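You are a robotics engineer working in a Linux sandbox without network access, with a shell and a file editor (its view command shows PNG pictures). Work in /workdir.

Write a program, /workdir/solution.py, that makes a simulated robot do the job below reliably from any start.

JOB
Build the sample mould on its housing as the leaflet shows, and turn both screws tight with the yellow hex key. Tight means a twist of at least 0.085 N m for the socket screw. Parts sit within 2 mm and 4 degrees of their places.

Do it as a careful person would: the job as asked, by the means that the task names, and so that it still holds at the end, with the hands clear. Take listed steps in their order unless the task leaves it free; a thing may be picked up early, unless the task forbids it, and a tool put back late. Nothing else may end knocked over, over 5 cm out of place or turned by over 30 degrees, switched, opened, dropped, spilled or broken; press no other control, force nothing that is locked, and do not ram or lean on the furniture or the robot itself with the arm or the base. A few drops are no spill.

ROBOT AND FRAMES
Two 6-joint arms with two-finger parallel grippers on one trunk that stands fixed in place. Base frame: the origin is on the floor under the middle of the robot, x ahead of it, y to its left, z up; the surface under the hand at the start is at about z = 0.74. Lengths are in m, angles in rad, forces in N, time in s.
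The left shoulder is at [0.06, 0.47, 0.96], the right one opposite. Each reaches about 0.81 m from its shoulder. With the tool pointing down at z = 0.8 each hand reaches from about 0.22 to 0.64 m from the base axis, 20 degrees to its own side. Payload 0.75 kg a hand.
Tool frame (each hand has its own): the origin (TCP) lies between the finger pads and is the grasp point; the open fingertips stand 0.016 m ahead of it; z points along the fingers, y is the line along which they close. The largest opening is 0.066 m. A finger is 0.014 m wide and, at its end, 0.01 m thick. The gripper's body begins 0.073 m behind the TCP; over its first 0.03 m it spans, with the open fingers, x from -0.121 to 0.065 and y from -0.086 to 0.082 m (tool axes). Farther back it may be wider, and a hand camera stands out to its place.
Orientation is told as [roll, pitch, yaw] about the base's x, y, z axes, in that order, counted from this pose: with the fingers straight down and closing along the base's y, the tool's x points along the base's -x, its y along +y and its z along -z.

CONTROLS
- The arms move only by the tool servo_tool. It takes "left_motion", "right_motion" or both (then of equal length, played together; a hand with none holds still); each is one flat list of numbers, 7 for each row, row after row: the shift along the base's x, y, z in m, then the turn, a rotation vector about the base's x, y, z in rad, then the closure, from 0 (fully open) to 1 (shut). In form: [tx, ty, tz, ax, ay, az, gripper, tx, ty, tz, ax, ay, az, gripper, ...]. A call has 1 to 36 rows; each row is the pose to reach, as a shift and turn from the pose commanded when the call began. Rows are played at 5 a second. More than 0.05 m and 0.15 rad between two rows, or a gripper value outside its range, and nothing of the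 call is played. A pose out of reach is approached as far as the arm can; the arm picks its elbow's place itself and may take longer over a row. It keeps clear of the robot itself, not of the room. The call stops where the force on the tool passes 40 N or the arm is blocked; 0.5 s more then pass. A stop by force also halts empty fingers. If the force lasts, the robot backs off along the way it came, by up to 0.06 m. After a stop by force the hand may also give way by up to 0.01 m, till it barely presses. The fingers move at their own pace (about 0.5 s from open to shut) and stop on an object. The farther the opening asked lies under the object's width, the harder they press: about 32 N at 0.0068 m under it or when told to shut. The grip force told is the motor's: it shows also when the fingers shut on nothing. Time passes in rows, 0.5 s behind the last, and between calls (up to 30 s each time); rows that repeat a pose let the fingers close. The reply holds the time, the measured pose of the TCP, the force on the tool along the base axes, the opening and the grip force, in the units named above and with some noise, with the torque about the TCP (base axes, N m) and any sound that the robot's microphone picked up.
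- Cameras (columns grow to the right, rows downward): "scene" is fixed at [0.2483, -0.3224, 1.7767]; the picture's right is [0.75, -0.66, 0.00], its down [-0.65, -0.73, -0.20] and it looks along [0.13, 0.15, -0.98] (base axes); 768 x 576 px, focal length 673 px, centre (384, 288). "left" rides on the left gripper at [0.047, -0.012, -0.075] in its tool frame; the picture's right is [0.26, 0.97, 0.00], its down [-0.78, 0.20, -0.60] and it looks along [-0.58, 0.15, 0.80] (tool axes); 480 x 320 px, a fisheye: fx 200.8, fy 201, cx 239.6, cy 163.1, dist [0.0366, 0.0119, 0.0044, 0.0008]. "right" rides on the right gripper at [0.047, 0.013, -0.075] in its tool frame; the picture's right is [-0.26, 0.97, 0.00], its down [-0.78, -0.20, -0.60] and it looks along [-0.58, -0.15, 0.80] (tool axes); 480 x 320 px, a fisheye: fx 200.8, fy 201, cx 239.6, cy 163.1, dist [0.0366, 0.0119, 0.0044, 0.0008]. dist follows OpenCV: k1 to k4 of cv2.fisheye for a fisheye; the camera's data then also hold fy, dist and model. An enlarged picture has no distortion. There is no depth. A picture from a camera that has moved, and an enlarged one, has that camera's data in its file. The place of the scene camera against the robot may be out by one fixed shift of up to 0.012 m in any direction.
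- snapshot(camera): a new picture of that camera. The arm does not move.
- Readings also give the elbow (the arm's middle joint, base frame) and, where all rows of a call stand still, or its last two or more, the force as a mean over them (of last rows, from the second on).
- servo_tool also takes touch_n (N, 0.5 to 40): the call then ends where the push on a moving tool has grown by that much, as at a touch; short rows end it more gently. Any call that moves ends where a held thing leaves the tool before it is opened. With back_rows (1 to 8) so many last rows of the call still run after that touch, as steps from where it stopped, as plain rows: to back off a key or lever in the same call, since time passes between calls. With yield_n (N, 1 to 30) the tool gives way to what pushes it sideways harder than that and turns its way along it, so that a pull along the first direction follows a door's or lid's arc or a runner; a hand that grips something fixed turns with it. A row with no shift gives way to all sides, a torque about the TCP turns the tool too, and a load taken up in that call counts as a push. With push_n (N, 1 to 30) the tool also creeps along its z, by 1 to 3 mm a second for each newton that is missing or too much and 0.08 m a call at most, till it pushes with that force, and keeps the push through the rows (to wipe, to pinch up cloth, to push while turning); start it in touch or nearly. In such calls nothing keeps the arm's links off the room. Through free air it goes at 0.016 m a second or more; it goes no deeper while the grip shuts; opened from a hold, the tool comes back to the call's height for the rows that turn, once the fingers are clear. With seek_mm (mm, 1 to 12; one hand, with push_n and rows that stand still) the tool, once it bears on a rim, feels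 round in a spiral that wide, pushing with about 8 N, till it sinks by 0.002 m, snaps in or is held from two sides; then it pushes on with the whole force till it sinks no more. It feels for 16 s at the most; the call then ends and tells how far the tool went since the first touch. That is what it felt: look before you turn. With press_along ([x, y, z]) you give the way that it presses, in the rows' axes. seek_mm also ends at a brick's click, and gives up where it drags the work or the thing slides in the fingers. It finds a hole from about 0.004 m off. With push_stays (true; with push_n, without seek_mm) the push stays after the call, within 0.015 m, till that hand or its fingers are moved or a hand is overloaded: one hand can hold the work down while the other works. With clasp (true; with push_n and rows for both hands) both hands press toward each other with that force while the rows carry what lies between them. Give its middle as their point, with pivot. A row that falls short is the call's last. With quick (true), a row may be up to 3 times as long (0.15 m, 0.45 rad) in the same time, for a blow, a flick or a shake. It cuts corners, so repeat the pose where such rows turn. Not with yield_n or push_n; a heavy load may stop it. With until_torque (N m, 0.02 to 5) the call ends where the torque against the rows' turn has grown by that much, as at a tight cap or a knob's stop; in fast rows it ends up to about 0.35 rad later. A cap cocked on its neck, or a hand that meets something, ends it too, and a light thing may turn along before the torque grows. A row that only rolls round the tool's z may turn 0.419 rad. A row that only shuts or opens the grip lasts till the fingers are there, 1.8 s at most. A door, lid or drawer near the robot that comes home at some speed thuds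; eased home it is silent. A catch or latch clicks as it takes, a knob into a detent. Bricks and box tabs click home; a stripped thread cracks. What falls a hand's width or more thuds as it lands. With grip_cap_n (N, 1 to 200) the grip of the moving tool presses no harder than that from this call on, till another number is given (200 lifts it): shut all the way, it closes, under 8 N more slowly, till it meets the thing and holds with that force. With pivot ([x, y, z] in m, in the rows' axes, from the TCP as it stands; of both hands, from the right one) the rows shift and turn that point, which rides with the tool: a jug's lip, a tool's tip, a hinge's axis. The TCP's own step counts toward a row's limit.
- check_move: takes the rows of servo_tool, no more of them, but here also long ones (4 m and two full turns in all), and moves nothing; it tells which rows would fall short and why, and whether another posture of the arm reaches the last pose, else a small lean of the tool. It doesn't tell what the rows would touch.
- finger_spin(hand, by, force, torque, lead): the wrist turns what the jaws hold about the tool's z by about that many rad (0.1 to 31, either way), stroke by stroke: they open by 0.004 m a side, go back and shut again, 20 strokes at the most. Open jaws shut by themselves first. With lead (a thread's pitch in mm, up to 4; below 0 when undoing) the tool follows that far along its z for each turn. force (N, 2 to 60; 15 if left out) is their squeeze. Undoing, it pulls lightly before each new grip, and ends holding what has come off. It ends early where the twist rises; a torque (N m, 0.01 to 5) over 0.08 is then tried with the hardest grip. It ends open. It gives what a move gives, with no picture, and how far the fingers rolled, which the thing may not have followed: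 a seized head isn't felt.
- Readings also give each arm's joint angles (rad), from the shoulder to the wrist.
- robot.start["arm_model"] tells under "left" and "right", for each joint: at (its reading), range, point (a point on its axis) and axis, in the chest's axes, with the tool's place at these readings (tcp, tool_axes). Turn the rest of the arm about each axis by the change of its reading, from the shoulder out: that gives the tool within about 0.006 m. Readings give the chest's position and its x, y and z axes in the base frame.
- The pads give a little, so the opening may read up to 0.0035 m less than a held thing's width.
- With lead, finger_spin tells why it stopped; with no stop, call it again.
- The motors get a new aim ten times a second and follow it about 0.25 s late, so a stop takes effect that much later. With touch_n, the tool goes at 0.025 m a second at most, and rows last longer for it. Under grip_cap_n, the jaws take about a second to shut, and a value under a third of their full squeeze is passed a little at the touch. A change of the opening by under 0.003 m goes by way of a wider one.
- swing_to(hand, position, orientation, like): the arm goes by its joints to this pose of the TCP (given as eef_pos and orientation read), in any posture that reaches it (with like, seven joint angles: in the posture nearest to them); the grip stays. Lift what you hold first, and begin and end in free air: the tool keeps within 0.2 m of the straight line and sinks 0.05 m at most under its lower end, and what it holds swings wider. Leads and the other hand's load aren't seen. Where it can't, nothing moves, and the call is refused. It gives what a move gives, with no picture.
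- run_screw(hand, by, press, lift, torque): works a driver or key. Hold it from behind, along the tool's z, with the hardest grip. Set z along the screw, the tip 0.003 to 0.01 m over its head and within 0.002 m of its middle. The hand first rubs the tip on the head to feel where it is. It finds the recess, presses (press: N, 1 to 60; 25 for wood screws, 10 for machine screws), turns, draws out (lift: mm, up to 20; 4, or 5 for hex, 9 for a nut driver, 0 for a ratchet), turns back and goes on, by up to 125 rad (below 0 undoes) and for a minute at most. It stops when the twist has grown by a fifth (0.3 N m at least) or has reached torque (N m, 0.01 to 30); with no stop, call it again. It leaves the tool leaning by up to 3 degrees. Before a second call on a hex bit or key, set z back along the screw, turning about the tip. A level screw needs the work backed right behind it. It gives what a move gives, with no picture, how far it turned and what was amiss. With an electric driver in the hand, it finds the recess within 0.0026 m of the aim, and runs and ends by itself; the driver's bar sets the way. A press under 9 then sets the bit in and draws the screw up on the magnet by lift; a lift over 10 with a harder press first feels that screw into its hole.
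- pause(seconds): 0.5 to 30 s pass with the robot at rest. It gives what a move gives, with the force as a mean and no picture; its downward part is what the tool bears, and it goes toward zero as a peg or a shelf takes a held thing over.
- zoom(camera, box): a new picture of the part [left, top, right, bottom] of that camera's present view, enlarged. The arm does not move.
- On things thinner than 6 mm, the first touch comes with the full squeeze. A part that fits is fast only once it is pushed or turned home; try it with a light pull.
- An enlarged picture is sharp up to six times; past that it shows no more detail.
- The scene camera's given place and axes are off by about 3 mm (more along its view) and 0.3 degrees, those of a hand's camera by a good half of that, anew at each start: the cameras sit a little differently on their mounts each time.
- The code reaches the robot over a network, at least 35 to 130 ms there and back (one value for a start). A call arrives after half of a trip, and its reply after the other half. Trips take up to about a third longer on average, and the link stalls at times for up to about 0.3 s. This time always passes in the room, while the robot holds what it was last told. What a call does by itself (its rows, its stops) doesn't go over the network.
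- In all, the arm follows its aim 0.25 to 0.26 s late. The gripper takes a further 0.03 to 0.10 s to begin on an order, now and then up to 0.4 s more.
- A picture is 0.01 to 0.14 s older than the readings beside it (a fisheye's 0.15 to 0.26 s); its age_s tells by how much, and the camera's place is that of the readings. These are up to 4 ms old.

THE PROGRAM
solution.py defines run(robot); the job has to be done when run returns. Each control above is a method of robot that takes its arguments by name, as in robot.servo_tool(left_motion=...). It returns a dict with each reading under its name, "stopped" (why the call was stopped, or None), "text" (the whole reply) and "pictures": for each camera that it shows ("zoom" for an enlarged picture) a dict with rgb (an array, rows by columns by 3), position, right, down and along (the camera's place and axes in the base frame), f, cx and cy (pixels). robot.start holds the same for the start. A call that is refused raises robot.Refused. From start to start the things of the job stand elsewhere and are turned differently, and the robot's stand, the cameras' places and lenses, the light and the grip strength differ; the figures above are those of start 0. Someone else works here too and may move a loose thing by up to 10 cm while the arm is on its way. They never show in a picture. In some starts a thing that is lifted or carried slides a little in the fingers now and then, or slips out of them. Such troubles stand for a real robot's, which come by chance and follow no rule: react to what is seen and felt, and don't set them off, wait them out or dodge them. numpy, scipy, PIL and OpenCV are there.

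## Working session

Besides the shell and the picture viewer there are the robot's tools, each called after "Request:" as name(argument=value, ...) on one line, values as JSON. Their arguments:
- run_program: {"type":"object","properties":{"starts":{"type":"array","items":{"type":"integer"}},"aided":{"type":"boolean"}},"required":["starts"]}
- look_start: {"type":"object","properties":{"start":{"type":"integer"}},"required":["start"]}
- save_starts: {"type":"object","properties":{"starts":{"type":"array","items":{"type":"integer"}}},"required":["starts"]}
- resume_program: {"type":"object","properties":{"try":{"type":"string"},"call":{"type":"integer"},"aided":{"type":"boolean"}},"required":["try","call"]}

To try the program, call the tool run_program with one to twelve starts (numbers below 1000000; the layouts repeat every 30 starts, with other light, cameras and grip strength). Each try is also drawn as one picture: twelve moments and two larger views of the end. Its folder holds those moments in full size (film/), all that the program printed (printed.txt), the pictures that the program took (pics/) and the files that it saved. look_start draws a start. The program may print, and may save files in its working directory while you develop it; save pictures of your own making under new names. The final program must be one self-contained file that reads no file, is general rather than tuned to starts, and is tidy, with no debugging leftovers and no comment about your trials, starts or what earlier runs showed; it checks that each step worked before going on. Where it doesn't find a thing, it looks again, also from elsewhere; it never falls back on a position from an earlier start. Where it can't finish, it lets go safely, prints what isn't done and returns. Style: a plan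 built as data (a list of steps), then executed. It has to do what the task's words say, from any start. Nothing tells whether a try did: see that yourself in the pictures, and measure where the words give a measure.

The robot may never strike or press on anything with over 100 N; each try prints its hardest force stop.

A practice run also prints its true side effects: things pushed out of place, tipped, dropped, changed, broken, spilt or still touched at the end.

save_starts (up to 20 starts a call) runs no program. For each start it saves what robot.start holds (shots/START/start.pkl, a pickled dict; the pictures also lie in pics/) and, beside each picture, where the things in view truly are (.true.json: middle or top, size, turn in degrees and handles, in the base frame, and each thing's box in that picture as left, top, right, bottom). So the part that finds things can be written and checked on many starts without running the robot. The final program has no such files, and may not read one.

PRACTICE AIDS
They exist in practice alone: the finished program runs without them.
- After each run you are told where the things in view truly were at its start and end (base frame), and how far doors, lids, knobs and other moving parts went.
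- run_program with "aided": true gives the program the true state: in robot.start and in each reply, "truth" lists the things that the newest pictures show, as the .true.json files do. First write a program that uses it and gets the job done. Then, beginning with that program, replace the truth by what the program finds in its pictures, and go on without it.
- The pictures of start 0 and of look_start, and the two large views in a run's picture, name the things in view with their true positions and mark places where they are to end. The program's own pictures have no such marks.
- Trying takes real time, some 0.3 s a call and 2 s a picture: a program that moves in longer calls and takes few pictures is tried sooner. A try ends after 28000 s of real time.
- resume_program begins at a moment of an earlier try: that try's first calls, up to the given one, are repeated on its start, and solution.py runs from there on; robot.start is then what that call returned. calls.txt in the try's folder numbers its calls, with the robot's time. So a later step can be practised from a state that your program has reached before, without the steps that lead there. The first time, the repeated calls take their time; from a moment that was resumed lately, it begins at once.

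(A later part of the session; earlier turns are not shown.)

```bash
cd /workdir; cat u18.py; cat ed.py; cat mk.sh; cat e21.py; cat src/y_dev.py
```

```text
# replay of the key's measurements: u18.py run ck_with_key_state lo hi
from u1 import *
import re,json
run=sys.argv[1]; lo,hi=int(sys.argv[3]),int(sys.argv[4]); num=int(sys.argv[5])
cell=ld(run,sys.argv[2]); REC_=pickle.load(open(f'runs/{run}/rec.pkl','rb'))
for a in cell.arms: a.robot=None
L=open(f'runs/{run}/log.txt').read()
trip=[(int(m[1]),re.findall(r"'(\d+)_(\w)'",m[2])) for m in re.finditer(r"\[(\d+) \d+s\] fit (\[.*?\]) Q=.*?(?:housing|cavity )",L) if lo<=int(m[1])<=hi]
left={int(m[1]):int(m[2]) for m in re.finditer(r"\[(\d+) \d+s\] (?:measured|free).*left (-?\d+)",L)}
key=cell.all_of('key')[0]; screw=cell.screws()[num]; cav=cell.all_of('cavity plate')[0]; bush=cell.all_of('bush')[0]
holder=[r['side'] for r in REC_ if r['held']=='key' and lo<=r['n']<=hi][0]; arm=cell.arms[holder=='right']
if key.parent is not arm: cell.things.remove(key); key=None
CAM0={a.side:inv(a.chain.fk([r for r in REC_ if r['side']==a.side][0]['q0']))@camera_pose(json.load(open(f'runs/{run}/pics/000_{a.side}.json'))) for a in cell.arms}
def setq(n,tags):
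    for a in cell.arms:
        r=[r for r in REC_ if r['side']==a.side and r['n']<=n][-1]; q=r['q']
        for m,c in tags:
            if c==a.side[0]: q=a.chain.ik(camera_pose(json.load(open(f'runs/{run}/pics/{PIC[int(m)]:03d}_zoom.json')))@inv(CAM0[a.side]))
        kept=np.exp(-norm(q-a.q)/.6); a.errors[9:]*=kept
        a.belief.fade(a,np.r_[np.ones(9),np.full(6,kept)],np.diag(np.r_[np.zeros(9),WOBBLE**2*(1-kept**2)+JITTER**2])); a.q,a.T=q,a.true_pose(q)
        a.width=.015 if a is arm else a.width
_c=[int(l.split()[0]) for l in open(f'runs/{run}/calls.txt') if 'zoom' in l or 'snapshot' in l]; _p=sorted(int(f.split('_')[0]) for f in os.listdir(f'runs/{run}/pics') if f.endswith('png') and f[:4]!='000_'); PIC=dict(zip(_c,_p))
def view(n,c):
    j=json.load(open(f'runs/{run}/pics/{PIC[int(n)]:03d}_zoom.json')); j['rgb']=np.array(Image.open(f'runs/{run}/pics/{PIC[int(n)]:03d}_zoom.png'))
    return View(j,{'s':cell.scene,'l':cell.arms[0].camera,'r':cell.arms[1].camera}[c],cell.screens())
H=np.arange(-1,7.01,.25); out=[]
for n,tags in trip:
    setq(n,tags); views=[view(*t) for t in tags]
    if key: cell.check_hold(key,views)
    fit=cell.study(views,[t for t in cell.things if t is key or cell.housing in t.lineage() and t is not screw],[cav])
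    if not fit: print(n,'nofit'); continue
    xy=carry(cav.T,np.array([np.sign(screw.T[0,3])*18*MM,0,0]))[:2]; sc=[]
    for h in H:
        screw.T=pose(np.r_[xy,bush.T[2,3]+SEATED_FOOT+h*MM]); s=[]
        for v in views:
            t=Trace(v,screw,cell.things,[],3)
            if len(t.pixels)<3: s.append(0); continue
            t.search(3); hits=(t.sureness*np.exp(-.5*(t.offsets/1.0)**2)).max(1); s.append((hits-.45).sum())
        sc.append(s)
    sc=np.array(sc); tot=sc.sum(1); k=tot.argmax(); far=np.abs(H-H[k])>.9
    print(n,f"model {left.get(n,0)/360:.2f} best {H[k]:.2f} {tot[k]:.0f} next {H[far][tot[far].argmax()]:.2f} {tot[far].max():.0f} |",' '.join(f"{t[1]}:{H[sc[:,i].argmax()]:.2f}/{sc[:,i].max():.0f}" for i,t in enumerate(tags)),flush=True)
    screw.T=pose(np.r_[xy,bush.T[2,3]+SEATED_FOOT+H[k]*MM])
    if os.environ.get('SHOW') and len(out)<6: out+=[cv2.resize(overlay(v,[t for t in cell.things if t is key or cell.housing in t.lineage()]),(560,560)) for v in views]
if out: Image.fromarray(np.hstack(out[:4])).save('v/a.png')
print(len(_c),len(_p))
def sub(f,a,b,n=1):
    f='/workdir/src/'+f if '/' not in f else f
    s=open(f).read(); assert s.count(a)>=1,(f,a); assert n!=1 or s.count(a)==1,(f,a,s.count(a)); open(f,'w').write(s.replace(a,b))
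def between(f,a,b,new):
    """replace from the start of a up to (not including) b"""
    f='/workdir/src/'+f if '/' not in f else f
    s=open(f).read(); assert s.count(a)==1,(f,a,s.count(a)); i=s.index(a); j=len(s) if b is None else s.index(b,i+1); open(f,'w').write(s[:i]+new+s[j:])
#!/bin/bash
cd /workdir; cat src/[a-w]_*.py src/y_dev.py "$@" > solution.py; python3 -m py_compile solution.py && wc -l solution.py


import re
START = int(re.search(r'start(\d+)', os.getcwd())[1])
DROPS = {'ejector plate': 3, 'retainer plate': 2, 'core plate': 2} if START >= 900 else {}
RNG = np.random.default_rng(START); FORCED = [False]
_follow = Arm.follow
def follow(s, path, **k):
    if s.held and DROPS.get(s.held.kind, 0) > 0 and len(path) >= 7 and RNG.random() < .85:
        DROPS[s.held.kind] -= 1; cut = int(RNG.integers(1, len(path) - 1)); c = s.commands_for(path)[0][:cut + 2]; o = s.opening
        log('FORCED DROP', s.held.kind, cut, len(path)); FORCED[0] = True
        s.play(c, [o] * cut + [min(s.width + .005, WIDEST)] * 2); log('   at', np.round(s.held.middle, 3)); s.play([s.command] * 3, [o] * 3)
        raise Trouble('forced')
    return _follow(s, path, **k)
Arm.follow = follow
def _carry_out(fitter, step):
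    go = left = 0
    while left < GOES:
        try:
            if go: fitter.recover()
            go += 1; step.action(fitter, *step.arguments); return True
        except (Trouble, LookupError, ValueError, fitter.robot.Refused) as trouble:
            if isinstance(trouble, (LookupError, ValueError)): log('EXC', traceback.format_exc())
            go += 1; log('PRINT Trouble', step.title, trouble); left = 0 if FORCED[0] else left + 1
            if not FORCED[0]: _print(CALLS[0], step.title, str(trouble)[:60])
            FORCED[0] = False; checkpoint(fitter, f'trouble{CALLS[0]}'); dump()
    return False
def drop_key(f, dx, dy):
    key = f.the_key(); hop = Station(f.arms, 'key', key.world, f.obstacles([key], 0), 0.056, (16, 8), grips=HANDLE_GRIPS).best()[1]
    f.key_yaws.append(yaw_of(key.T)); f.pick(key, hop); a = hop.arm
    f.travel(a, shifted(a.T, (f.housing.middle + [dx, dy, 0] - key.middle) * [1, 1, 0] + UP * 0.04))
    log('FORCED DROP key'); a.play([a.command] * 2, [0.03] * 2); a.play([a.command] * 3, [0.01] * 3) if 0 else None; f.let_go(a); f.recover()
if DROPS: PLAN = PLAN[:4] + [Step('drop key', drop_key, (-.02, -.2)), Step('key back', Fitter.return_key, ())] + PLAN[4:11]; BUDGET[0] = 1700


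import pickle, time, os, sys, traceback
LOGF = open('log.txt', 'w')
CALLS = [0]
NOW = [0.0]
BUDGET = [3500]
class OverBudget(BaseException): pass
def mmdeg(g): return np.round(np.r_[g[:3] / MM, g[3:] / DEG], 2)
np.set_printoptions(precision=4, suppress=True, linewidth=200)
def log(*a):
    print(f'[{CALLS[0]} {NOW[0]:.0f}s]', *a, file=LOGF, flush=True)
class Spy:
    def __init__(s, robot):
        s.r = robot; s.start = robot.start; s.Refused = robot.Refused; s.truth = robot.start.get('truth')
    def __getattr__(s, n):
        f = getattr(s.r, n)
        def g(**k):
            if CALLS[0] > BUDGET[0]: raise OverBudget()
            r = f(**k); CALLS[0] += 1; NOW[0] = r.get('time') or NOW[0]; s.last = r
            if r.get('truth'): s.truth = r['truth']
            if r.get('stopped'): log('STOPPED', n, r['stopped'])
            for line in r.get('text', '').split('\n'):
                if any(w in line for w in ('sound', 'heard', 'short', 'reach')): log('NOTE', line[:200])
            return r
        return g
def overlay(view, things, blockers=()):
    im = np.ascontiguousarray(view.rgb.astype(np.uint8))
    for t in things:
        tr = Trace(view, t, list(dict.fromkeys(list(things) + list(blockers))), [], 5)
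        for p in tr.pixels: cv2.circle(im, tuple(np.round(p * 16).astype(int).tolist()), 10, (255, 0, 255), -1, cv2.LINE_AA, 4)
    return im
os.makedirs('ov', exist_ok=True)
_zoom = Cell.zoom
def zoom(s, camera, *a):
    v = _zoom(s, camera, *a); v.tag = f'{CALLS[0]:04d}_{camera[0]}'; v.shown = []
    return v
Cell.zoom = zoom
_run = Fit.run
def frun(s, *a, **k):
    t0 = time.process_time(); _run(s, *a, **k)
    if all(hasattr(v, 'tag') for v in s.views) and not QUIET[0]:
        off = s.offset().reshape(-1, 6)
        log('fit', [v.tag for v in s.views], f'Q={s.quality():.2f} cpu={time.process_time() - t0:.1f}',
            ' '.join(f"{getattr(t, 'kind', '?')[:7]}:{s.quality([t]):.2f}/{s.seen.get(t, 0)}" for t in s.things if s.seen.get(t, 0)),
            '|', ' '.join(f"{getattr(n, 'kind', getattr(n, 'side', 'cam'))[:7]}{np.round(mmdeg(o), 1).tolist()}" for n, o in zip(s.free, off) if np.abs(mmdeg(o)).max() > 0.5))
        for v in s.views:
            v.shown = list(dict.fromkeys(v.shown + s.things))
            cv2.imwrite(f'ov/{v.tag}.jpg', overlay(v, v.shown, s.blockers)[..., ::-1], [1, 88])
    return s
QUIET = [False]
Fit.run = frun
NAMES = {'ejector plate': 'ejector plate', 'retainer plate': 'retainer plate', 'core plate': 'core plate', 'core insert': 'insert',
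         'cavity plate': 'cavity plate', 'sprue bush': 'bush', 'ejector pin': 'pin', 'return spring': 'spring', 'socket screw': 'screw'}
def from_truth(cell, tr=None):
    tr = tr or cell.robot.start['truth']
    pin = max((t['centre'] for t in tr if t['name'] == 'ejector pin'), key=lambda c: c[1]); o = np.array([pin[0], pin[1], TABLE])
    for kind, d in (('housing', (.17, -.205)), ('pin rack', (0, -.055)), ('screw rack', (-.015, -.475)), ('key stand', (.09, -.585))):
        cell.add(kind, flat(o + [*d, 0], -90 * DEG), spread_of((1, 1, .05), (.02, .02, .3)) if kind != 'screw rack' else spread_of((8, 8, .05), (.02, .02, .3)))
    cell.add('key', flat([0, 0, .004], 0), spread_of((1, 1, .1), (1, 1, 2))).parent = cell.all_of('key stand')[0]
    cell.add('leaflet', flat(o + [.46, -.205, 0], -90 * DEG), spread_of(1, 1)).fixed = True
    for t in tr:
        if t['name'] in NAMES:
            cell.add(NAMES[t['name']], flat([*t['centre'][:2], t['foot_top_z'][0]], t['yaw'] * DEG * (SORTS[NAMES[t['name']]].folds < 12)), spread_of((1, 1, .05), (.1, .1, 1)))
    cell.stocked = True
class _Pk(pickle.Pickler):
    def persistent_id(s, o):
        if isinstance(o, Spy): return ('robot', 0)
        if isinstance(o, type) and globals().get(o.__name__) is o: return ('cls', o.__name__)
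        if isinstance(o, Shape):
            for k, v in SHAPES.items():
                if v is o: return ('shape', k)
            return ('none', 0)
        if isinstance(o, View): return ('none', 0)
def checkpoint(cell, name, extra=None):
    with open(f'ck_{name}.pkl', 'wb') as f: _Pk(f).dump((cell, CALLS[0], extra))
    log('CHECKPOINT', name, CALLS[0])
Hop.__new__.__defaults__ = (0, 0)
def restore(path, robot):
    class U(pickle.Unpickler):
        def persistent_load(s, p):
            return {'robot': lambda: robot, 'cls': lambda: globals()[p[1]], 'shape': lambda: SHAPES[p[1]], 'none': lambda: None}[p[0]]()
    cell, CALLS[0], extra = U(open(path, 'rb')).load()
    for arm in cell.arms: arm.shape = hand_shape(round(arm.width / MM), arm.sign); arm.__dict__.setdefault('mishaps', [])
    cell.__dict__.setdefault('errand', None); cell.__dict__.setdefault('filled', []); cell.__dict__.setdefault('seat', None)
    return cell, extra
def describe(chain):
    if not chain: return 'none'
    def one(s): return f"{np.round(s.T[:2, 3], 2).tolist()} dir{np.round(s.tool[:3, 2], 2).tolist()} op{s.opening / MM:.0f}"
    return ' ; '.join(f"{h.arm.side}{' SLIDE' + str(np.round(h.take.station.slide[:2], 2)) if h.take.station.slide.any() else ''} G{np.round((inv(h.take.T) @ h.take.tool)[:3, 3] / MM).tolist()} {one(h.take)} -> {one(h.give)}" for h in chain)
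_chain_to = Handler.chain_to
def chain_to(s, thing, goals):
    t0 = time.process_time(); c = _chain_to(s, thing, goals); log('chain', thing.kind, f'cpu={time.process_time() - t0:.1f}', describe(c)); return c
Handler.chain_to = chain_to
_right = Handler.hop_to_right
def hop_to_right(s, thing):
    t0 = time.process_time(); c = _right(s, thing)
    log('right', thing.kind, np.round(thing.world[:3, 2], 2), f'cpu={time.process_time() - t0:.1f}', describe(c), c and (round(c[0].cost, 1), 'roll', round(np.arcsin((inv(c[0].take.T) @ c[0].take.tool)[2, 1]) / DEG), 'to', np.round(c[0].give.T[2, :3], 2))); return c
Handler.hop_to_right = hop_to_right
_grip = Arm.grip
def grip(s, *a):
    T = s.T; w = _grip(s, *a); log('grip', s.side, round(a[0] / MM, 1), '->', round(w / MM, 1), mmdeg(gap(T, s.T))); return w
Arm.grip = grip

def refind(cell, kind):
    for arm in cell.arms: cell.park(arm)
    cell.robot.snapshot(camera='scene')
    for t in cell.robot.truth:
        if NAMES.get(t['name']) == kind and all(norm(x.middle[:2] - t['centre'][:2]) > .004 for x in cell.all_of(kind)):
            x = max((x for x in cell.all_of(kind) if x.parent is None), key=lambda x: min(norm(x.middle[:2] - u['centre'][:2]) for u in cell.robot.truth if NAMES.get(u['name']) == kind))
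            x.T = flat([*t['centre'][:2], t['foot_top_z'][0]], t['yaw'] * DEG); cell.belief.enter(x, resting(x.T)); log('refound', kind, t['centre'])
REC = []
_call = Arm.call
def call(s, control, **k):
    q0, t0 = s.q, NOW[0]; r = _call(s, control, **k)
    REC.append(dict(n=CALLS[0], side=s.side, control=control, q0=q0, q=s.q, dt=NOW[0] - t0, wrench=s.wrench, held=getattr(s.held, 'kind', None), stopped=r['stopped'], cmd=s.command))
    return r
Arm.call = call
_check = Arm.check
def check(s, r):
    REC[-1]['cmd'] = s.command; _check(s, r)
Arm.check = check
def dump(): pickle.dump(REC, open('rec.pkl', 'wb'))

def tr(cell,name='socket screw'):
    return [(t['centre'],t['yaw'],t['foot_top_z']) for t in cell.robot.truth or [] if t['name']==name]
def state(s,*a):
    L=inv(s.cell.housing.world)@s.key.world
    log(*a,'tip',np.round(s.tip,2),'yaw',round(s.angle/DEG,1),'lean',np.round(L[:2,2]/DEG,1),'lag',np.round((s.arm.q-s.arm.command)*1e3,1),'w',s.arm.wrench,'width',s.arm.width,'left',round(s.turns_left*360))
    if a[0]=='measured' and s.cell.robot.truth: log('   truth',tr(s.cell))
Driving.state=state

_carry_out, _main, _print = carry_out, run, print
def print(*a, **k):
    if not k: log('PRINT', *a); a = [' '.join(map(str, a))[:110]]
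    _print(*a, **k)
def carry_out(fitter, step):
    log('#####', step.title, f'cpu={time.process_time():.0f}')
    ok = _carry_out(fitter, step); checkpoint(fitter, str([s.title for s in PLAN].index(step.title))); dump(); return ok
def run(robot):
    try: _main(Spy(robot))
    except OverBudget: dump(); _print('over budget')
    log('END', f'cpu={time.process_time():.0f}'); _print(f'calls {CALLS[0]} time {NOW[0]:.0f} cpu {time.process_time():.0f}')
_scan = Surveyor.scan
def scan(s):
    v = _scan(s); cv2.imwrite(f'ov/{CALLS[0]:04d}_scan.jpg', v.rgb[..., ::-1], [1, 90]); return v
Surveyor.scan = scan
_seek = Surveyor.seek
def seek(s, view, area=None):
    if s.missing() and s.stocked or area is not None:
        checkpoint(s, f'seek{CALLS[0]}', dict(rgb=np.asarray(view.rgb).astype(np.uint8), f=view.f, centre=view.centre, node=view.node, area=area))
    return _seek(s, view, area)
Surveyor.seek = seek
```

```bash
cd /workdir; cat src/g_cell.py src/g_survey.py
```

```text
# ---------------------------------------------------------------- the work cell: free paths and looks

BENCH = np.array([[-0.272, 0.32], [-0.52, 0.52]])
CARRYING_HEIGHT = 0.045


def tool_pose(position, yaw, tilt=0.0):
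    """The tool pointing down and, by the tilt, towards the heading that its camera looks in."""
    return pose(position, rot(UP * yaw) @ rot([0, -tilt, 0]) @ TOOL_DOWN)


class Cell:
    """The robot and all that is known of the things before it."""

    def __init__(self, robot):
        self.robot, self.belief, self.things, self.errand = robot, Belief(), [], None
        self.arms = [Arm(robot, side, self.belief) for side in ('left', 'right')]
        self.arms[0].other, self.arms[1].other = self.arms[::-1]
        self.overview = robot.start['pictures']['scene']
        self.scene = Node(camera_pose(self.overview))
        self.belief.enter(self.scene, spread_of((5, 5, 8), 0.3))
        self.rest_poses = {arm: self.rest_pose(arm) for arm in self.arms}

    @property
    def housing(self):
        return self.all_of('housing')[0]

    def add(self, kind, T, spread):
        thing = Thing(kind, T)
        self.things.append(thing)
        self.belief.enter(thing, spread)
        return thing

    def all_of(self, kind):
        return [thing for thing in self.things if thing.kind == kind]

    def loose(self):
        return [thing for thing in self.things if thing.parent is None and not thing.fixed]

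    def inland(self, points):
        """How far these points stay from the edges of the bench that the housing is bolted to."""
        offsets = (points - self.housing.middle)[..., :2]
        return np.minimum(offsets - BENCH[:, 0], BENCH[:, 1] - offsets).min()

    def obstacles(self, without=(), table=TABLE):
        bodies = [(t.shape, t.world) for t in self.things if t not in without and t.parent not in self.arms]
        return Obstacles(bodies + [(PLATFORM, np.eye(4))], table)

    # -- moving

    def raised(self, arm, q, height):
        """The posture with the tool lifted: straight up or, near the end of its reach, round the shoulder."""
        T, points, axes = arm.chain.frames(q)
        wrist = points[3] - points[0]
        far = norm(wrist + UP * height) > max(norm(wrist), 0.6)
        lifted = arm.chain.ik(shifted(T, rot(-axes[1] * height / norm(wrist)) @ wrist - wrist if far else UP * height))
        return q if lifted is None or np.abs(lifted - q).max() > 1.2 else lifted

    def hoisted(self, arm, q, height):
        """The posture with the tool lifted by the shoulder alone."""
        return q - np.eye(6)[1] * height / max(norm((arm.chain.fk(q)[:3, 3] - arm.chain.shoulder)[:2]), 0.2)

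    def low_route(self, arm, goal, bulge, lift):
        """The corners of a way that keeps the load as low as the things below allow, and the risk of that way."""
        obstacles, load, (first, last) = self.obstacles(), arm.held, (arm.true_pose(q) for q in (arm.q, goal))
        shares = np.linspace(0, 1, len(self.rows_along(arm, [arm.q, goal])) // 2 + 2)
        aside = bulge * unit(np.cross(gap(first, last)[:3], UP))
        tools = [shifted(arm.true_pose(arm.q + share * (goal - arm.q)), aside * np.sin(np.pi * share)) for share in shares]
        postures, reach = [arm.joints_for(T) for T in tools], [norm((T[:3, 3] - arm.chain.shoulder)[:2]) for T in tools]
        if any(q is None for q in postures) or max(reach) > max(reach[0], reach[-1], 0.55) + 0.01:
            return np.inf, []
        feet = np.array([carry(T @ load.T, load.shape.corners)[:, 2].min() - TABLE for T in tools])
        heights = np.where(shares % 1 == 0, np.maximum(feet, CARRYING_HEIGHT), CARRYING_HEIGHT)
        for k, q in enumerate(postures):
            while heights[k] < 0.25 and obstacles.room(arm.bodies(lift(arm, q, heights[k] - feet[k])), 0.025) < 0.025:
                heights[k] += 0.012
        heights = (heights - 0.04 * np.maximum(np.abs(np.subtract(*np.indices((len(shares),) * 2))) - 1, 0)).max(1)
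        corners = [arm.q] + [lift(arm, q, rise) for q, rise in zip(postures, heights - feet)] + [goal]
        if min(map(arm.chain.room, corners[1:-1])) < 0.02 or np.abs(np.diff(corners, axis=0)).max() > 0.8:
            return np.inf, []
        middles = np.array([carry(T @ load.T, load.shape.middle) for T in tools])
        brinks = np.clip([(0.08 - self.inland(middle)) / 0.06 for middle in middles], 0, 1)
        return (heights + 0.3 * brinks)[1:] @ np.maximum(np.linalg.norm(np.diff(middles, axis=0), axis=1), 0.02), corners

    def routes(self, arm, goal):
        """Ways to a posture, by their corners: direct, low with a load, over the top, drawn in, and at last by random ones."""
        start, random = arm.q, np.random.default_rng(0)

        def by_way_of(height, middle):
            up, down = ([q] + [self.raised(arm, q, h) for h in sorted({0.04, height})] for q in (start, goal))
            return up + middle + down[::-1]

        def tucked(q):
            return np.array([q[0], -0.35, 1.75, 0, 1.5, q[5]])

        if np.abs(goal - start).max() < 0.5:
            yield [start, goal]
        for lift in (self.raised, self.hoisted) if arm.held else ():
            lows = [self.low_route(arm, goal, bulge, lift) for bulge in (0, 0.05, -0.05, 0.1, -0.1, 0.16, -0.16)]
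            yield from (corners for _, corners in sorted(lows, key=lambda low: low[0]) if corners)
        for height in (0.04, 0.09, 0.15, 0.22):
            yield by_way_of(height, [])
        for height, middle in product((0.08, 0.16), ([(start + goal) / 2], [start, goal])):
            yield by_way_of(height, [tucked(q) for q in middle])
        for _ in range(25):
            q = tucked((start + goal) / 2) + random.normal(size=6) * [0.4, 0.3, 0.25, 0.4, 0.3, 0.8]
            if arm.chain.room(q) > 0.1 and q[4] > 0.3:
                yield by_way_of(random.uniform(0.05, 0.2), [q])

    def rows_along(self, arm, corners):
        """Joint readings along a route, one to a row, with rounded corners and a soft start and stop."""
        fine = np.vstack([np.linspace(a, b, 9)[:-1] for a, b in zip(corners, corners[1:])] + corners[-1:])
        poses = [arm.chain.fk(q) for q in fine]
        steps = [gap(a, b) for a, b in zip(poses, poses[1:])]
        clock = np.cumsum([0] + [max(norm(s[:3]) / 0.036, norm(s[3:]) / 0.125, 1e-6) for s in steps])
        times = np.linspace(0, clock[-1], int(clock[-1]) + 2)
        rows = np.array([np.interp(times, clock, column) for column in fine.T]).T
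        padded = np.vstack([rows[:1], rows, rows[-1:], rows[-1:]])
        return (padded[:-2] + padded[1:-1] + padded[2:]) / 3

    def free_route(self, arm, goal, care=1.0):
        obstacles, partner = self.obstacles(), Obstacles(arm.other.bodies(), 0)
        ends = [(arm.true_pose(q)[:3, 3], obstacles.room(arm.bodies(q), 0.02)) for q in (arm.q, goal)]
        apart = min(0.045, 0.8 * partner.room(arm.bodies(), 0.06))

        def free(q):
            bodies = arm.bodies(q)
            margin = min([0.02 * care] + [min(0.7 * care * room, room) - MM
                                          + care * norm((bodies[0][1][:3, 3] - at) * [0.15, 0.15, 0.04]) for at, room in ends])
            return obstacles.room(bodies, 0.02) >= margin and partner.room(bodies, 0.05) >= apart

        for corners in self.routes(arm, goal) if free(goal) else ():
            rows = self.rows_along(arm, corners)
            if all(free(q) for q in rows[::-1]) and all(free(q) for q in (rows[1:] + rows[:-1]) / 2):
                return list(rows)
        return None

    def travel(self, arm, T, alone=False):
        """Bring the tool to a pose by the roomiest kind of path; the other arm makes way if need be."""
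        goal = arm.joints_for(T)
        self.errand = self.errand if alone else (arm, T)
        if goal is None or arm.chain.room(goal) < 0:
            raise Trouble(f'the {arm.side} hand cannot reach its place')
        for care in (1.0, 0.55, 0.55, 0.25):
            rows = self.free_route(arm, goal, care)
            if rows:
                return self.go(arm, rows)
            for each in [arm.other] + [arm, arm.other] * (arm.held is None):
                if care < 1 and not alone and not self.parked(arm.other):
                    with suppress(Trouble):
                        self.park(each, alone=True)
        raise Trouble(f'the {arm.side} hand has no free path')

    def go(self, arm, rows):
        """Follow a route: step by step where it is narrow."""
        obstacles = self.obstacles()
        for narrow, stretch in groupby(rows, lambda q: obstacles.room(arm.bodies(q), 0.011) < 0.011):
            stretch = list(stretch)
            if narrow:
                for q in stretch:
                    arm.step_to(q)
            else:
                arm.follow(stretch + stretch[-1:])

    def open_hand(self, arm, opening):
        """Raise the empty hand till its fingers have room to move, and set them."""
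        obstacles, hand = self.obstacles(), hand_shape(round(WIDEST / MM), arm.sign)
        postures = [self.raised(arm, arm.q, height) for height in np.arange(0, 0.16, 0.02)]
        count = np.argmax([obstacles.room([(hand, arm.true_pose(q))], 0.008) >= 0.008 for q in postures])
        if count:
            arm.follow(postures[1:count + 1] + postures[count:count + 1])
        arm.play([arm.command] * 2, [opening] * 2)

    def rest_pose(self, arm):
        """A pose beside the robot in which this arm hides little of the table from the scene camera."""
        spots = box_corners(np.arange(0.22, 0.8, 0.04), np.arange(-0.7, 0.6, 0.04), (TABLE,))
        options = []
        for swing in arm.sign * np.array([1.2, 1.7, 2.2, 2.6]):
            T = tool_pose(arm.chain.shoulder + 0.265 * heading(swing) + UP * 0.12, swing)
            seen = in_sight(self.scene.world[:3, 3], spots, [], arm.bodies(arm.joints_for(T)))
            options.append((0.01 * abs(swing) - seen.mean(), T))
        return min(options, key=lambda option: option[0])[1]

    def parked(self, arm):
        return norm(gap(arm.T, self.rest_poses[arm])[:3]) < 0.06

    def park(self, arm, alone=False):
        if not self.parked(arm):
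            self.travel(arm, self.rest_poses[arm], alone)

    # -- looking

    def screens(self):
        hands = [(hand_shape(round(arm.width / MM), arm.sign, False), arm.T) for arm in self.arms]
        return hands + [body for arm in self.arms for body in arm.bodies()[1:3]]

    def zoom(self, camera, pixels, size, least, node):
        """An enlarged view that takes in these pixels."""
        low, high = pixels.min(0), pixels.max(0)
        extent = np.minimum(np.maximum(high - low, least), size)
        corner = np.clip((low + high - extent) / 2, 0, size - extent)
        box = [int(v) for v in np.r_[corner, corner + extent]]
        picture = self.robot.zoom(camera=camera, box=box)['pictures']['zoom']
        return View(picture, node, self.screens())

    def hand_view(self, arm, points, margin=10):
        arm.rest()
        size = arm.lens[2]
        pixels = arm.fisheye(points)
        pixels = np.clip(np.vstack([pixels - margin, pixels + margin]), size * [0.14, 0.02], size * [0.86, 0.98])
        return self.zoom(arm.side, pixels, size, 56, arm.camera)

    def scene_view(self, points, margin=8):
        whole = View(self.overview, self.scene)
        pixels = whole.project(points)[0]
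        return self.zoom('scene', np.vstack([pixels - margin, pixels + margin]), whole.size, whole.size / 6, self.scene)

    def study(self, views, things, sure=(), least=0.45, tries=800):
        """Fit the things to the views. If the views bear them out, and each sure one too, learn from it and return the fit."""
        things = [t for t in things if any(v.inside(v.project(t.corners)[0], -20).any() for v in views) or t in sure]
        if not things:
            return None
        fit = self.belief.fit(views, things, self.things).run(tries)
        if min([fit.quality()] + [fit.quality([thing]) for thing in sure]) < least:
            fit.undo()
            return None
        self.belief.absorb(fit)
        return fit

    def sights(self):
        return [thing for thing in self.things if thing.kind != 'leaflet']

    def find_fingertips(self, arm):
        """Learn where the camera sits against the open fingers."""
        tips = Node(np.eye(4), arm, fingertip_shape(arm.width / MM))
        view = self.hand_view(arm, carry(arm.T, np.vstack(tips.shape.lines)))
        view.screens = []
        fit = self.belief.fit([view], [tips]).run(2000)
        if fit.quality() < 0.7:
            fit.undo()
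            return False
        self.belief.absorb(fit)
        return True

    def calibrate(self, side):
        """Learn an arm's errors from wide views of the table in different postures."""
        arm, learnt = self.arms[side == 'right'], []
        self.park(arm.other)
        bearing = np.arctan2(*(self.housing.middle - arm.chain.shoulder)[1::-1])
        for k, (reach, swing, yaw, tilt) in enumerate(((0.33, 0, 0, 0.2), (0.42, 0.4, -1.2, 0.3), (0.36, -0.15, 1.3, 0))):
            position = arm.chain.shoulder + reach * heading(bearing + arm.sign * swing) - UP * (0.01 + 0.015 * k)
            self.travel(arm, tool_pose(position, bearing + arm.sign * yaw, tilt))
            if k == 0:
                self.find_fingertips(arm)
            view = self.hand_view(arm, carry(arm.camera.world, [[-0.7, -0.6, 1], [0.7, 0.45, 1]]), 0)
            learnt.append(bool(self.study([view], self.sights(), tries=2000)))
        if not any(learnt):
            raise Trouble(f'the {side} hand does not recognise the table')

    def vantage(self, arm, marks, avoid, floor=TABLE):
        """A pose from which this arm sees the marks well, and across the other arm's line of sight."""
        target = marks.mean(0)
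        options = [arm.T]
        for distance, azimuth, slope, angle in product((0.17, 0.23, 0.3, 0.4), range(0, 360, 20), (20, 35, 50), (40, 52)):
            T = tool_pose((0, 0, 0), azimuth * DEG, (90 - slope - angle) * DEG)
            way = heading(azimuth * DEG) * np.cos(slope * DEG) - UP * np.sin(slope * DEG)
            options.append(shifted(T, target - distance * way - carry(T, arm.camera.T[:3, 3])))
        eyes = (np.array(options) @ arm.camera.T)[:, :3, 3]
        distances = np.linalg.norm(target - eyes, axis=1)
        alike = (target - eyes) @ unit(target - arm.other.camera.world[:3, 3]) / distances
        costs = 0.5 * strain(arm, np.array(options)) + (distances / 0.2) ** 2 + 5 * alike ** 2
        framed = np.abs(arm.fisheye(marks) / arm.lens[2] - 0.5).max() < 0.33
        costs[0] += -1.5 if framed else np.inf
        obstacles, partner, best = self.obstacles(table=floor), Obstacles(avoid, 0), (np.inf, None)
        for k in np.argsort(costs):
            if costs[k] >= best[0]:
                break
            q = arm.joints_for(options[k])
            bodies = [] if q is None else arm.bodies(q)
            if bodies and obstacles.room(bodies, 0.03) >= 0.03 and partner.room(bodies, 0.06) >= 0.06:
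                seen = in_sight(eyes[k], marks, [body[:2] for body in obstacles.bodies], bodies[:1] + avoid[:3])
                best = min(best, (costs[k] + 8 * (1 - seen.mean()) ** 2, k))
        return None if best[1] is None else options[best[1]]


# ---------------------------------------------------------------- keeping track of the things

FOUND = 0.68
IN_STAND = spread_of((1, 1, 0.3), (1.5, 1.5, 2))


class Surveyor(Cell):
    """Finds the things, at first and whenever one has gone astray."""

    def __init__(self, robot):
        super().__init__(robot)
        self.letdowns, self.scanned, self.stocked, self.fruitless = [], None, False, Counter()

    @property
    def area(self):
        if not self.all_of('housing'):
            return (0.3, 1.0), (-0.5, 0.45)
        return np.maximum(self.housing.middle[:2, None] + BENCH, [[PLATFORM.corners[:, 0].max()], [-np.inf]])

    def missing(self):
        return [kind for kind, sort in SORTS.items() for _ in range(sort.count - len(self.all_of(kind)))]

    def forget(self, thing):
        self.things.remove(thing)
        self.letdowns.append((thing.kind, thing.middle))

    def scan(self):
        """The scene camera's whole view, pieced together from enlarged pictures."""
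        whole = self.robot.snapshot(camera='scene')['pictures']['scene']
        rgb = cv2.resize(np.asarray(whole['rgb'])[..., :3], None, fx=4, fy=4, interpolation=cv2.INTER_CUBIC)
        height, width = np.array(rgb.shape[:2]) // 4
        for row, column in product(range(4), repeat=2):
            box = [int(v) // 4 for v in (column * width, row * height, (column + 1) * width, (row + 1) * height)]
            tile = np.asarray(self.robot.zoom(camera='scene', box=box)['pictures']['zoom']['rgb'])[..., :3]
            tile = cv2.resize(tile, (int(width), int(height)))
            part = rgb[row * height:(row + 1) * height, column * width:(column + 1) * width]
            part[:] = np.clip(tile * np.median((part[::8, ::8] + 1.0) / (tile[::8, ::8] + 1.0)), 0, 255)
        picture = dict(rgb=rgb, f=4 * whole['f'], cx=4 * whole['cx'], cy=4 * whole['cy'])
        return View(picture, self.scene, self.screens() + [(PLATFORM, np.eye(4))])

    def lay(self, thing, T):
        """Take up a new pose for a part that may have tumbled."""
        T = face_up(thing.kind, T)
        flat_down = lies_flat(thing.kind, T)
        thing.T = levelled(thing.kind, T) if flat_down else T
        self.belief.enter(thing, spread_of((5, 5, 0.05), (0.1, 0.1, 3), T[:3, :3].T) if flat_down else spread_of(4, 3))

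    def enrol(self, kind, T, fallen):
        gap_below = carry(T, SHAPES[kind].corners)[:, 2].min() - TABLE
        lying = kind in ROUND and tilt_of(T) > 0.2 and abs(gap_below) < 4 * MM
        unsure = not lying and (tilt_of(T) > 0.1 or kind in BERTHS)
        T = lain_down(kind, T) if lying else shifted(T, -UP * gap_below * (abs(gap_below) < 3 * MM))
        thing = self.add(kind, T, spread_of((20, 20, 0.05 + 0.5 * unsure), (0.05 + 2 * unsure, 0.05 + 2 * unsure, 4), T[:3, :3].T))
        if fallen:
            self.lay(thing, T)
        if kind == 'key' and tilt_of(T) < 0.2 and self.all_of('key stand'):
            thing.parent = self.all_of('key stand')[0]
            thing.T = flat(UP * 4 * MM, yaw_of(inv(thing.parent.world) @ T))
            self.belief.enter(thing, IN_STAND)
        return thing

    def likeliest(self, search, kind, fallen):
        """The best guess at a missing thing. From afar, places that have let a close look down count less."""
        letdowns = [at for other, at in self.letdowns if other == kind and search.view.node is self.scene]
        options = [(worth - sum(0.25 for at in letdowns if norm(at - carry(T, SHAPES[kind].middle)) < 0.015), T, fallen)
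                   for worth, T in search.find(kind, self.things, fallen)]
        best = max(options + [(0, None, fallen)], key=lambda option: option[0])
        log('seek', kind, fallen, np.round(sorted([o[0] for o in options])[::-1][:3], 2), None if best[1] is None else (np.round(best[1][:3, 3], 3), round(yaw_of(best[1]) / DEG), round(tilt_of(best[1]) / DEG)))
        return best

    def seek(self, view, area=None):
        """Search a view for the things that are missing. After fruitless searches a fainter likeness will do."""
        search, known = Search(view, self.area if area is None else area), len(self.things)
        for kind in self.missing():
            search.area = self.area if area is None else area
            best = self.likeliest(search, kind, False)
            if kind in BLOCKS and best[0] < (1.0 if self.stocked else FOUND):
                best = max(best, self.likeliest(search, kind, True), key=lambda option: option[0])
            if best[0] > FOUND - 0.05 * min(self.fruitless[kind], 3):
                self.enrol(kind, *best[1:])
        if len(self.things) > known:
            self.belief.absorb(self.belief.fit([search.coarse], self.sights(), self.things).fine((4, 3)))

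    def check_loose(self, view):
        """Forget the things that this view should show and doesn't; were there any?"""
        known = len(self.things)
        for thing in [t for t in self.things if t.kind == 'leaflet' or t.parent is None and not t.fixed]:
            fit = self.belief.fit([view.around(thing.corners, 30)], [thing], self.things).run()
            fit.undo()
            if fit.seen.get(thing, 0) > 60 and fit.quality() < 0.4:
                self.things.remove(thing)
        return len(self.things) < known

    def survey(self):
        for arm in self.arms:
            self.park(arm)
        earlier, self.scanned = self.scanned, self.scan()
        if self.missing():
            self.seek(self.scanned)
        if earlier and self.check_loose(self.scanned):
            self.seek(self.scanned)
        self.look_round(['housing'])

    def unseen(self, points):
        view = self.scanned
        return ~(view.inside(view.project(points)[0], 40) & view.clear(points, self.things))

    def hover_over(self, marks):
        """Aim the nearer hand's camera at these marks, from high enough to miss unknown things; return its arm or None."""
        arm = min(self.arms, key=lambda arm: norm(arm.chain.shoulder - marks.mean(0)))
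        self.park(arm.other)
        T = self.vantage(arm, marks, [], TABLE + 0.1)
        if T is None:
            return None
        self.travel(arm, T)
        arm.mishaps.append(T)
        return arm

    def look_at(self, point):
        """Search the table round a point with a hand's camera."""
        marks = point + box_corners((-0.08, 0, 0.08), (-0.08, 0, 0.08), (0,))
        arm = self.hover_over(marks)
        if arm:
            view = self.hand_view(arm, np.vstack([marks, marks + UP * 0.05]), 15)
            self.study([view], self.sights())
            self.seek(view, np.clip(point[:2, None] + np.array([-0.11, 0.11]), *np.transpose(self.area)[..., None]))

    def look_round(self, wanted):
        """Look for what is wanted and missing: where it was last thought to be, then where the scene camera can't see."""
        (x0, x1), (y0, y1) = self.area
        points = box_corners(np.linspace(x0 + 0.07, x1 - 0.2, 3), np.linspace(y0 + 0.08, y1 - 0.08, 7), (TABLE,))
        around = box_corners(np.linspace(-0.07, 0.07, 5), np.linspace(-0.07, 0.07, 5), (0.01,))
        lost = [at * [1, 1, 0] + UP * TABLE for kind, at in self.letdowns[::-1] if kind in wanted and kind in self.missing()]
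        for point in lost[:2] + sorted(points, key=lambda point: -self.unseen(point + around).mean()):
            if set(wanted) & set(self.missing()):
                self.look_at(point)

    def take_stock(self):
        """Look for every thing, and make sure of those that the job cannot start without."""
        self.stocked = True
        self.look_round(SORTS)
        lacking = [kind for kind in self.missing() if kind in FURNITURE + ('key',)]
        if lacking:
            raise Trouble('not to be seen: ' + ', '.join(lacking))

    def find(self, kind):
        """Make sure that the things of this kind are known. Those that were hidden may show by now."""
        if self.missing():
            self.survey()
            self.look_round([kind])
            self.fruitless[kind] += kind in self.missing()
```

```bash
cd /workdir; cat src/h_grips.py; cat src/d_things.py
```

```text
# ---------------------------------------------------------------- choosing grips

# Two faces to press on: their heading, distance, half length and heights, and how low the fingertips may end.
Pinch = namedtuple('Pinch', 'turn width half heights lows')
Grip = namedtuple('Grip', 'T width cost')
Hop = namedtuple('Hop', 'arm width take give choice cost')
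Stop = namedtuple('Stop', 'station T tool opening')

PINCHES = {
    'ejector plate': [Pinch(0, 50, 50, (0, 10), (2,))],
    'retainer plate': [Pinch(0, 50, 50, (0, 10), (2,))],
    'core plate': [Pinch(0, 50, 70, (0, 20), (4, 10))],
    'cavity plate': [Pinch(0, 50, 70, (0, 20), (4, 10))],
    'insert': [Pinch(0, 32, 23, (0, 16), (3, 9.5)), Pinch(90, 46, 16, (0, 16), (3,))],
    'bush': [Pinch(0, 26, 27, (11.5, 19.2), (13,)), Pinch(90, 54, 13, (11.5, 19.2), (9, 13))],
    'pin': [Pinch(0, 6, 0, (5, 71), (14, 24, 34, 46))],
    'spring': [Pinch(0, 19.6, 0, (0, 29), (4, 11, 17))],
    'screw': [Pinch(0, 10, 0, (14, 20), (10, 12.5))],
    'key': [Pinch(90, 5.6, 0, (0, 84), (46, 54, 62))],
}
HANDLE_GRIPS = [Grip(tool_pose(UP * 0.096, 0, tilt * DEG) @ pose(-UP * 0.003), 0.016, 0) for tilt in range(0, 70, 5)]
PAD_POINTS = np.array([(x, 0, z) for x in range(-5, 8) for z in range(-5, 16)]) * MM
FINGERTIP = np.array([2, 0, 15]) * MM
HOP_COST = 5.0
HEAVY = ('core plate', 'cavity plate')
HEAVY_REACH = 0.635


@lru_cache(None)
def grips_of(kind):
    """The tool's poses against a part that hold it well, each with a cost."""
    grips, part = {}, Obstacles([(SHAPES[kind], np.eye(4))], -1)
    for pinch, tilt in product(PINCHES[kind], np.arange(-60, 91, 10) * DEG):
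        offsets = (0, -4.5, 4.5) if kind == 'screw' else [x for x in (0, -12, 12, -24, 24) if abs(x) <= pinch.half / 2]
        for low, offset, depth in product(pinch.lows, offsets, (4,) if pinch.half else (11, 5, 1, -2)):
            tip = np.array([offset + depth * np.sin(tilt), 0, low + 7 * abs(np.sin(tilt)) + 1]) * MM
            T = tool_pose(tip, 0, tilt) @ pose(-FINGERTIP)
            x, _, z = carry(T, PAD_POINTS).T / MM
            touch = (np.abs(x) <= max(pinch.half, 1)) & (z >= pinch.heights[0]) & (z <= pinch.heights[1])
            T = flat((0, 0, 0), pinch.turn * DEG) @ T
            hand = hand_shape(round(pinch.width) + 6, 1)
            if touch.sum() > 3 and part.room([(hand, T)], 0.003) > 0.0022:
                lever = np.hypot(x[touch].std(), z[touch].std())
                cost = (2.5 / lever) ** 2 + (x[touch].mean() / 12) ** 2 + (low / 40) ** 2 * (kind == 'pin')
                cost += (kind == 'screw') * abs(offset) * 0.6
                grips[tuple(np.round(T / (2 * MM)).ravel())] = Grip(T, pinch.width * MM, cost)
    return list(grips.values())


@lru_cache(None)
def snatches_of(kind):
    """More grips, for a part that has tumbled: from either side, and also across two of its edges."""
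    grips, pinch = list(grips_of(kind)), PINCHES[kind][0]
    middle, thickness = np.mean(pinch.heights), np.ptp(pinch.heights)
    part = Obstacles([(SHAPES[kind], np.eye(4))], -1)
    for roll, tilt, offset, depth in product(np.array([-30, -15, 15, 30]) * DEG, (-40, -20, 0, 20, 40), (-0.5, 0, 0.5), (3, 7)):
        width = pinch.width * np.cos(roll) + thickness * abs(np.sin(roll))
        low = middle - abs(pinch.width * abs(np.sin(roll)) - thickness * np.cos(roll)) / 2 - depth
        T = tool_pose(np.array([offset * pinch.half, 0, low + 3 * abs(np.sin(tilt * DEG))]) * MM, 0, tilt * DEG)
        T = turned(T @ pose(-FINGERTIP), (roll, 0, 0), UP * middle * MM)
        if part.room([(hand_shape(round(width) + 6, 1), T)], 0.003) > 0.002:
            grips.append(Grip(T, width * MM, 2 + 8 * abs(roll) + 6 / depth + (offset * pinch.half / 15) ** 2))
    return grips + [grip._replace(T=flip_of(kind) @ grip.T) for grip in grips]


def rakes_at(thing, bearing, opening):
    """The tool's poses against a part with both fingertips behind its top, on the side of this bearing."""
    rakes, part, hand = [], Obstacles([(thing.shape, thing.world)], -1), hand_shape(opening, 1)
    top = thing.corners[:, 2].max()
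    crest = thing.corners[thing.corners[:, 2] > top - 0.015].mean(0)
    for yaw, tilt in product((0, np.pi), np.arange(-40, 51, 10) * DEG):
        T = tool_pose(crest, bearing + yaw, tilt)
        T[2, 3] += top - 7 * MM - carry(T, hand.solids[1].corners)[:, 2].min()
        while (lack := 0.003 - part.room([(hand, T)], 0.003)) > 0:
            T = shifted(T, heading(bearing) * max(lack, MM))
        rakes.append(Grip(inv(thing.world) @ T, opening * MM, 2 * tilt ** 2))
    return rakes


def spun(T, count, first=0.0):
    """This pose, turned about its z to so many headings."""
    return T @ np.array([flat((0, 0, 0), first + 2 * np.pi * k / count) for k in range(count)])


def twins_of(kind, T):
    """The poses in which a part looks as it does in this one. A round one that lies gets a level y axis."""
    if kind not in ROUND:
        return spun(T, 2)
    twins = spun(T, 24, np.arctan2(T[2, 1], T[2, 0]) if abs(T[2, 2]) < 0.95 else 0)
    return np.vstack([twins, twins @ turned(np.eye(4), (0, np.pi, 0), SHAPES[kind].middle)]) if kind == 'spring' else twins


def strain(arm, tools):
    """How awkward these poses of the tool are for the arm; infinite where it can't take them."""
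    q = arm.chain.postures(nudged(np.eye(4), -np.r_[arm.errors[6:9], 0, 0, 0]) @ tools)
    reach = (arm.chain.upper + arm.chain.fore) * np.cos((q[..., 2] - arm.chain.crook) / 2)
    room = arm.chain.room(q - arm.errors[:6])
    cost = (np.maximum(reach - 0.52, 0) / 0.035) ** 2 + (np.maximum(0.7 - q[..., 4], 0) / 0.2) ** 2
    cost += (np.maximum(0.4 - room, 0) / 0.2) ** 2 + 6 * (room < 0.1) + (1 + tools[..., 2, 2]) * 1.5
    for T in arm.mishaps:
        alike = (tools[..., :3, :3] * T[:3, :3]).sum((-1, -2)) > 2.85
        cost += 2.0 * (alike & (np.linalg.norm(tools[..., :2, 3] - T[:2, 3], axis=-1) < 0.04))
    return np.where((reach < 0.598) & (room > 0.03) & (q[..., 4] > 0.2), cost, np.inf)


class Station:
    """A pose in which a part is taken or put, and what each grip of each arm costs there.

    The costs are hopeful at first; check() adds what the things round about have to say.
    The hand may slide along the table before it lifts. Unless poses are given, any twin of the pose will do.
    """

    def __init__(self, arms, kind, T, obstacles, lift, spares=(14, 7), extra=0.0, weight=1, lifted=True,
                 slide=0 * UP, grips=None, poses=None):
        self.arms, self.grips, self.T, self.shape = arms, grips or grips_of(kind), T, SHAPES[kind]
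        self.obstacles, self.lift, self.spares, self.slide = obstacles, lift, spares, slide
        self.poses = twins_of(kind, T) if poses is None else poses
        self.tools = self.poses[:, None] @ np.array([grip.T for grip in self.grips])
        solids = hand_shape(min(66, round(PINCHES[kind][0].width) + spares[-1]), 1).solids
        fingers, body = (self.tools[..., 2, :3] @ np.vstack([solid.corners for solid in part]).T
                         + self.tools[..., 2, 3:] - TABLE for part in (solids[:4], solids[4:]))
        above = (fingers.min(-1) > 0.8 * MM) & (body.min(-1) > 8 * MM)
        self.cost = np.full((2,) + above.shape, np.inf)
        for cost, arm in zip(self.cost, arms):
            low = self.tools[above]
            out = np.linalg.norm((low[:, :3, 3] + slide - arm.chain.shoulder)[:, :2], axis=1)
            heavy = np.where(lifted & (kind in HEAVY) & (out > HEAVY_REACH), np.inf, 0)
            cost[above] = extra + heavy + weight * np.maximum(strain(arm, low), strain(arm, pose(UP * lift) @ low))
        self.least = self.cost.min(1).ravel()
        self.stops = {}

    def room(self, arm, tool, opening, slide):
        hand, room = hand_shape(round(opening / MM), arm.sign), 0.006
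        for begin, way in ((0 * UP, slide), (slide, UP * self.lift)):
            for share in np.linspace(0, 1, int(norm(way) / 0.016) + 2) if way.any() else ():
                room = self.obstacles.room([(hand, shifted(tool, begin + share * way))], room)
                if room < 1.2 * MM:
                    return room
        return room

    def check(self, choice):
        """The best way to take this arm and grip here, or None if the check has changed its cost."""
        side, g = divmod(choice, len(self.grips))
        index = side, self.cost[side, :, g].argmin(), g
        if index in self.stops:
            return self.stops[index]
        arm, tool, width = self.arms[side], self.tools[index[1:]], self.grips[g].width
        q, options = arm.joints_for(tool), [(np.inf, 0)]
        shut, hand = self.room(arm, tool, width - MM, self.slide), hand_shape(round(width / MM) + 8, arm.sign)
        rises = Obstacles([(self.shape, self.T)], 0).room([(hand, shifted(tool, UP * self.lift * k)) for k in (0.4, 1)], MM) > 0
        if shut > 1.2 * MM and rises and q is not None and self.obstacles.room(arm.bodies(q)[1:3], 0.01) >= 0.01:
            for k, spare in enumerate(self.spares):
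                opening = min(WIDEST, width + spare * MM)
                room = min(shut, self.room(arm, tool, opening, 0 * UP))
                options.append((1.5 * k + ((0.006 - room) / 0.003) ** 2 if room > 1.2 * MM else np.inf, opening))
        cost, opening = min(options)
        self.cost[index] += cost
        self.least = self.cost.min(1).ravel()
        self.stops[index] = Stop(self, self.poses[index[1]], tool, opening)
        return None

    def stop_for(self, choice):
        """The checked way to take this arm and grip here, or None if there is none."""
        stop = None
        while stop is None and np.isfinite(self.least[choice]):
            stop = self.check(choice)
        return stop

    def best(self):
        """The lowest cost of a grip here, and its hop."""
        while True:
            costs = self.least + np.tile([grip.cost for grip in self.grips], 2)
            choice = costs.argmin()
            if costs[choice] == np.inf:
                return np.inf, None
            stop = self.check(choice)
            if stop:
                return costs[choice], self.hop(choice, stop, stop, costs[choice])

    def hop(self, choice, take, give, cost):
        side, g = divmod(choice, len(self.grips))
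        return Hop(self.arms[side], self.grips[g].width, take, give, choice, cost)


def cheapest_chain(source, relays, goals, limit=60.0):
    """The cheapest hops from the source to a goal, by way of two relays at most; None if there are none."""
    stations = relays + goals
    gripping = np.tile([grip.cost for grip in source.grips], 2) + HOP_COST
    for _ in range(4000):
        least = np.array([station.least for station in stations])
        holding, layers, best = source.least + gripping, [], (limit, None, None)
        for hop in range(3 if relays else 1):
            choices = (holding + least).argmin(1)
            arrived = (holding + least).min(1)
            goal = len(relays) + arrived[len(relays):].argmin()
            best = min(best, (arrived[goal], hop, goal), key=lambda option: option[0])
            leaving = (arrived[:, None] + least + gripping)[:max(len(relays), 1)]
            layers.append((choices, leaving.argmin(0)))
            holding = leaving.min(0)
        cost, last, end = best
        if last is None:
            return None
        chain = []
        for hop in range(last, -1, -1):
            choice = layers[hop][0][end]
            begin = layers[hop - 1][1][choice] if hop else None
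            take, give = (stations[begin] if hop else source).check(choice), stations[end].check(choice)
            chain.insert(0, source.hop(choice, take, give, cost))
            end = begin
        if all(hop.take and hop.give for hop in chain):
            return chain
    return None


class Thing(Node):
    def __init__(self, kind, T):
        super().__init__(T, shape=SHAPES[kind])
        self.kind, self.fixed, self.examined = kind, kind in FURNITURE, False

    @property
    def middle(self):
        return carry(self.world, self.shape.middle)

    @property
    def corners(self):
        return carry(self.world, self.shape.corners)

    @property
    def leans(self):
        return self.kind in BLOCKS and bool(abs(self.world[2, 2]) < np.cos(3 * DEG))


class Obstacles:
    """Bodies to keep clear of, and the table."""

    def __init__(self, bodies, table=TABLE):
        self.bodies, self.table = [(shape, T, inv(T)) for shape, T in bodies], table
        corners = [carry(T, shape.corners) for shape, T in bodies]
        self.low = np.array([c.min(0) for c in corners]).reshape(-1, 3)
        self.high = np.array([c.max(0) for c in corners]).reshape(-1, 3)

    def room(self, bodies, within):
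        """How near these bodies come to an obstacle, up to a limit."""
        for shape, T in bodies:
            corners, back = carry(T, shape.corners), inv(T)
            low, high = corners.min(0), corners.max(0)
            within = min(within, low[2] - self.table)
            reach = max(within, 0)
            for k in np.flatnonzero(((self.low < high + reach) & (self.high > low - reach)).all(1)):
                other, place, other_back = self.bodies[k]
                within = min(within, other.distance(carry(other_back @ T, shape.skeleton), reach),
                             shape.distance(carry(back @ place, other.skeleton), reach))
        return within
```

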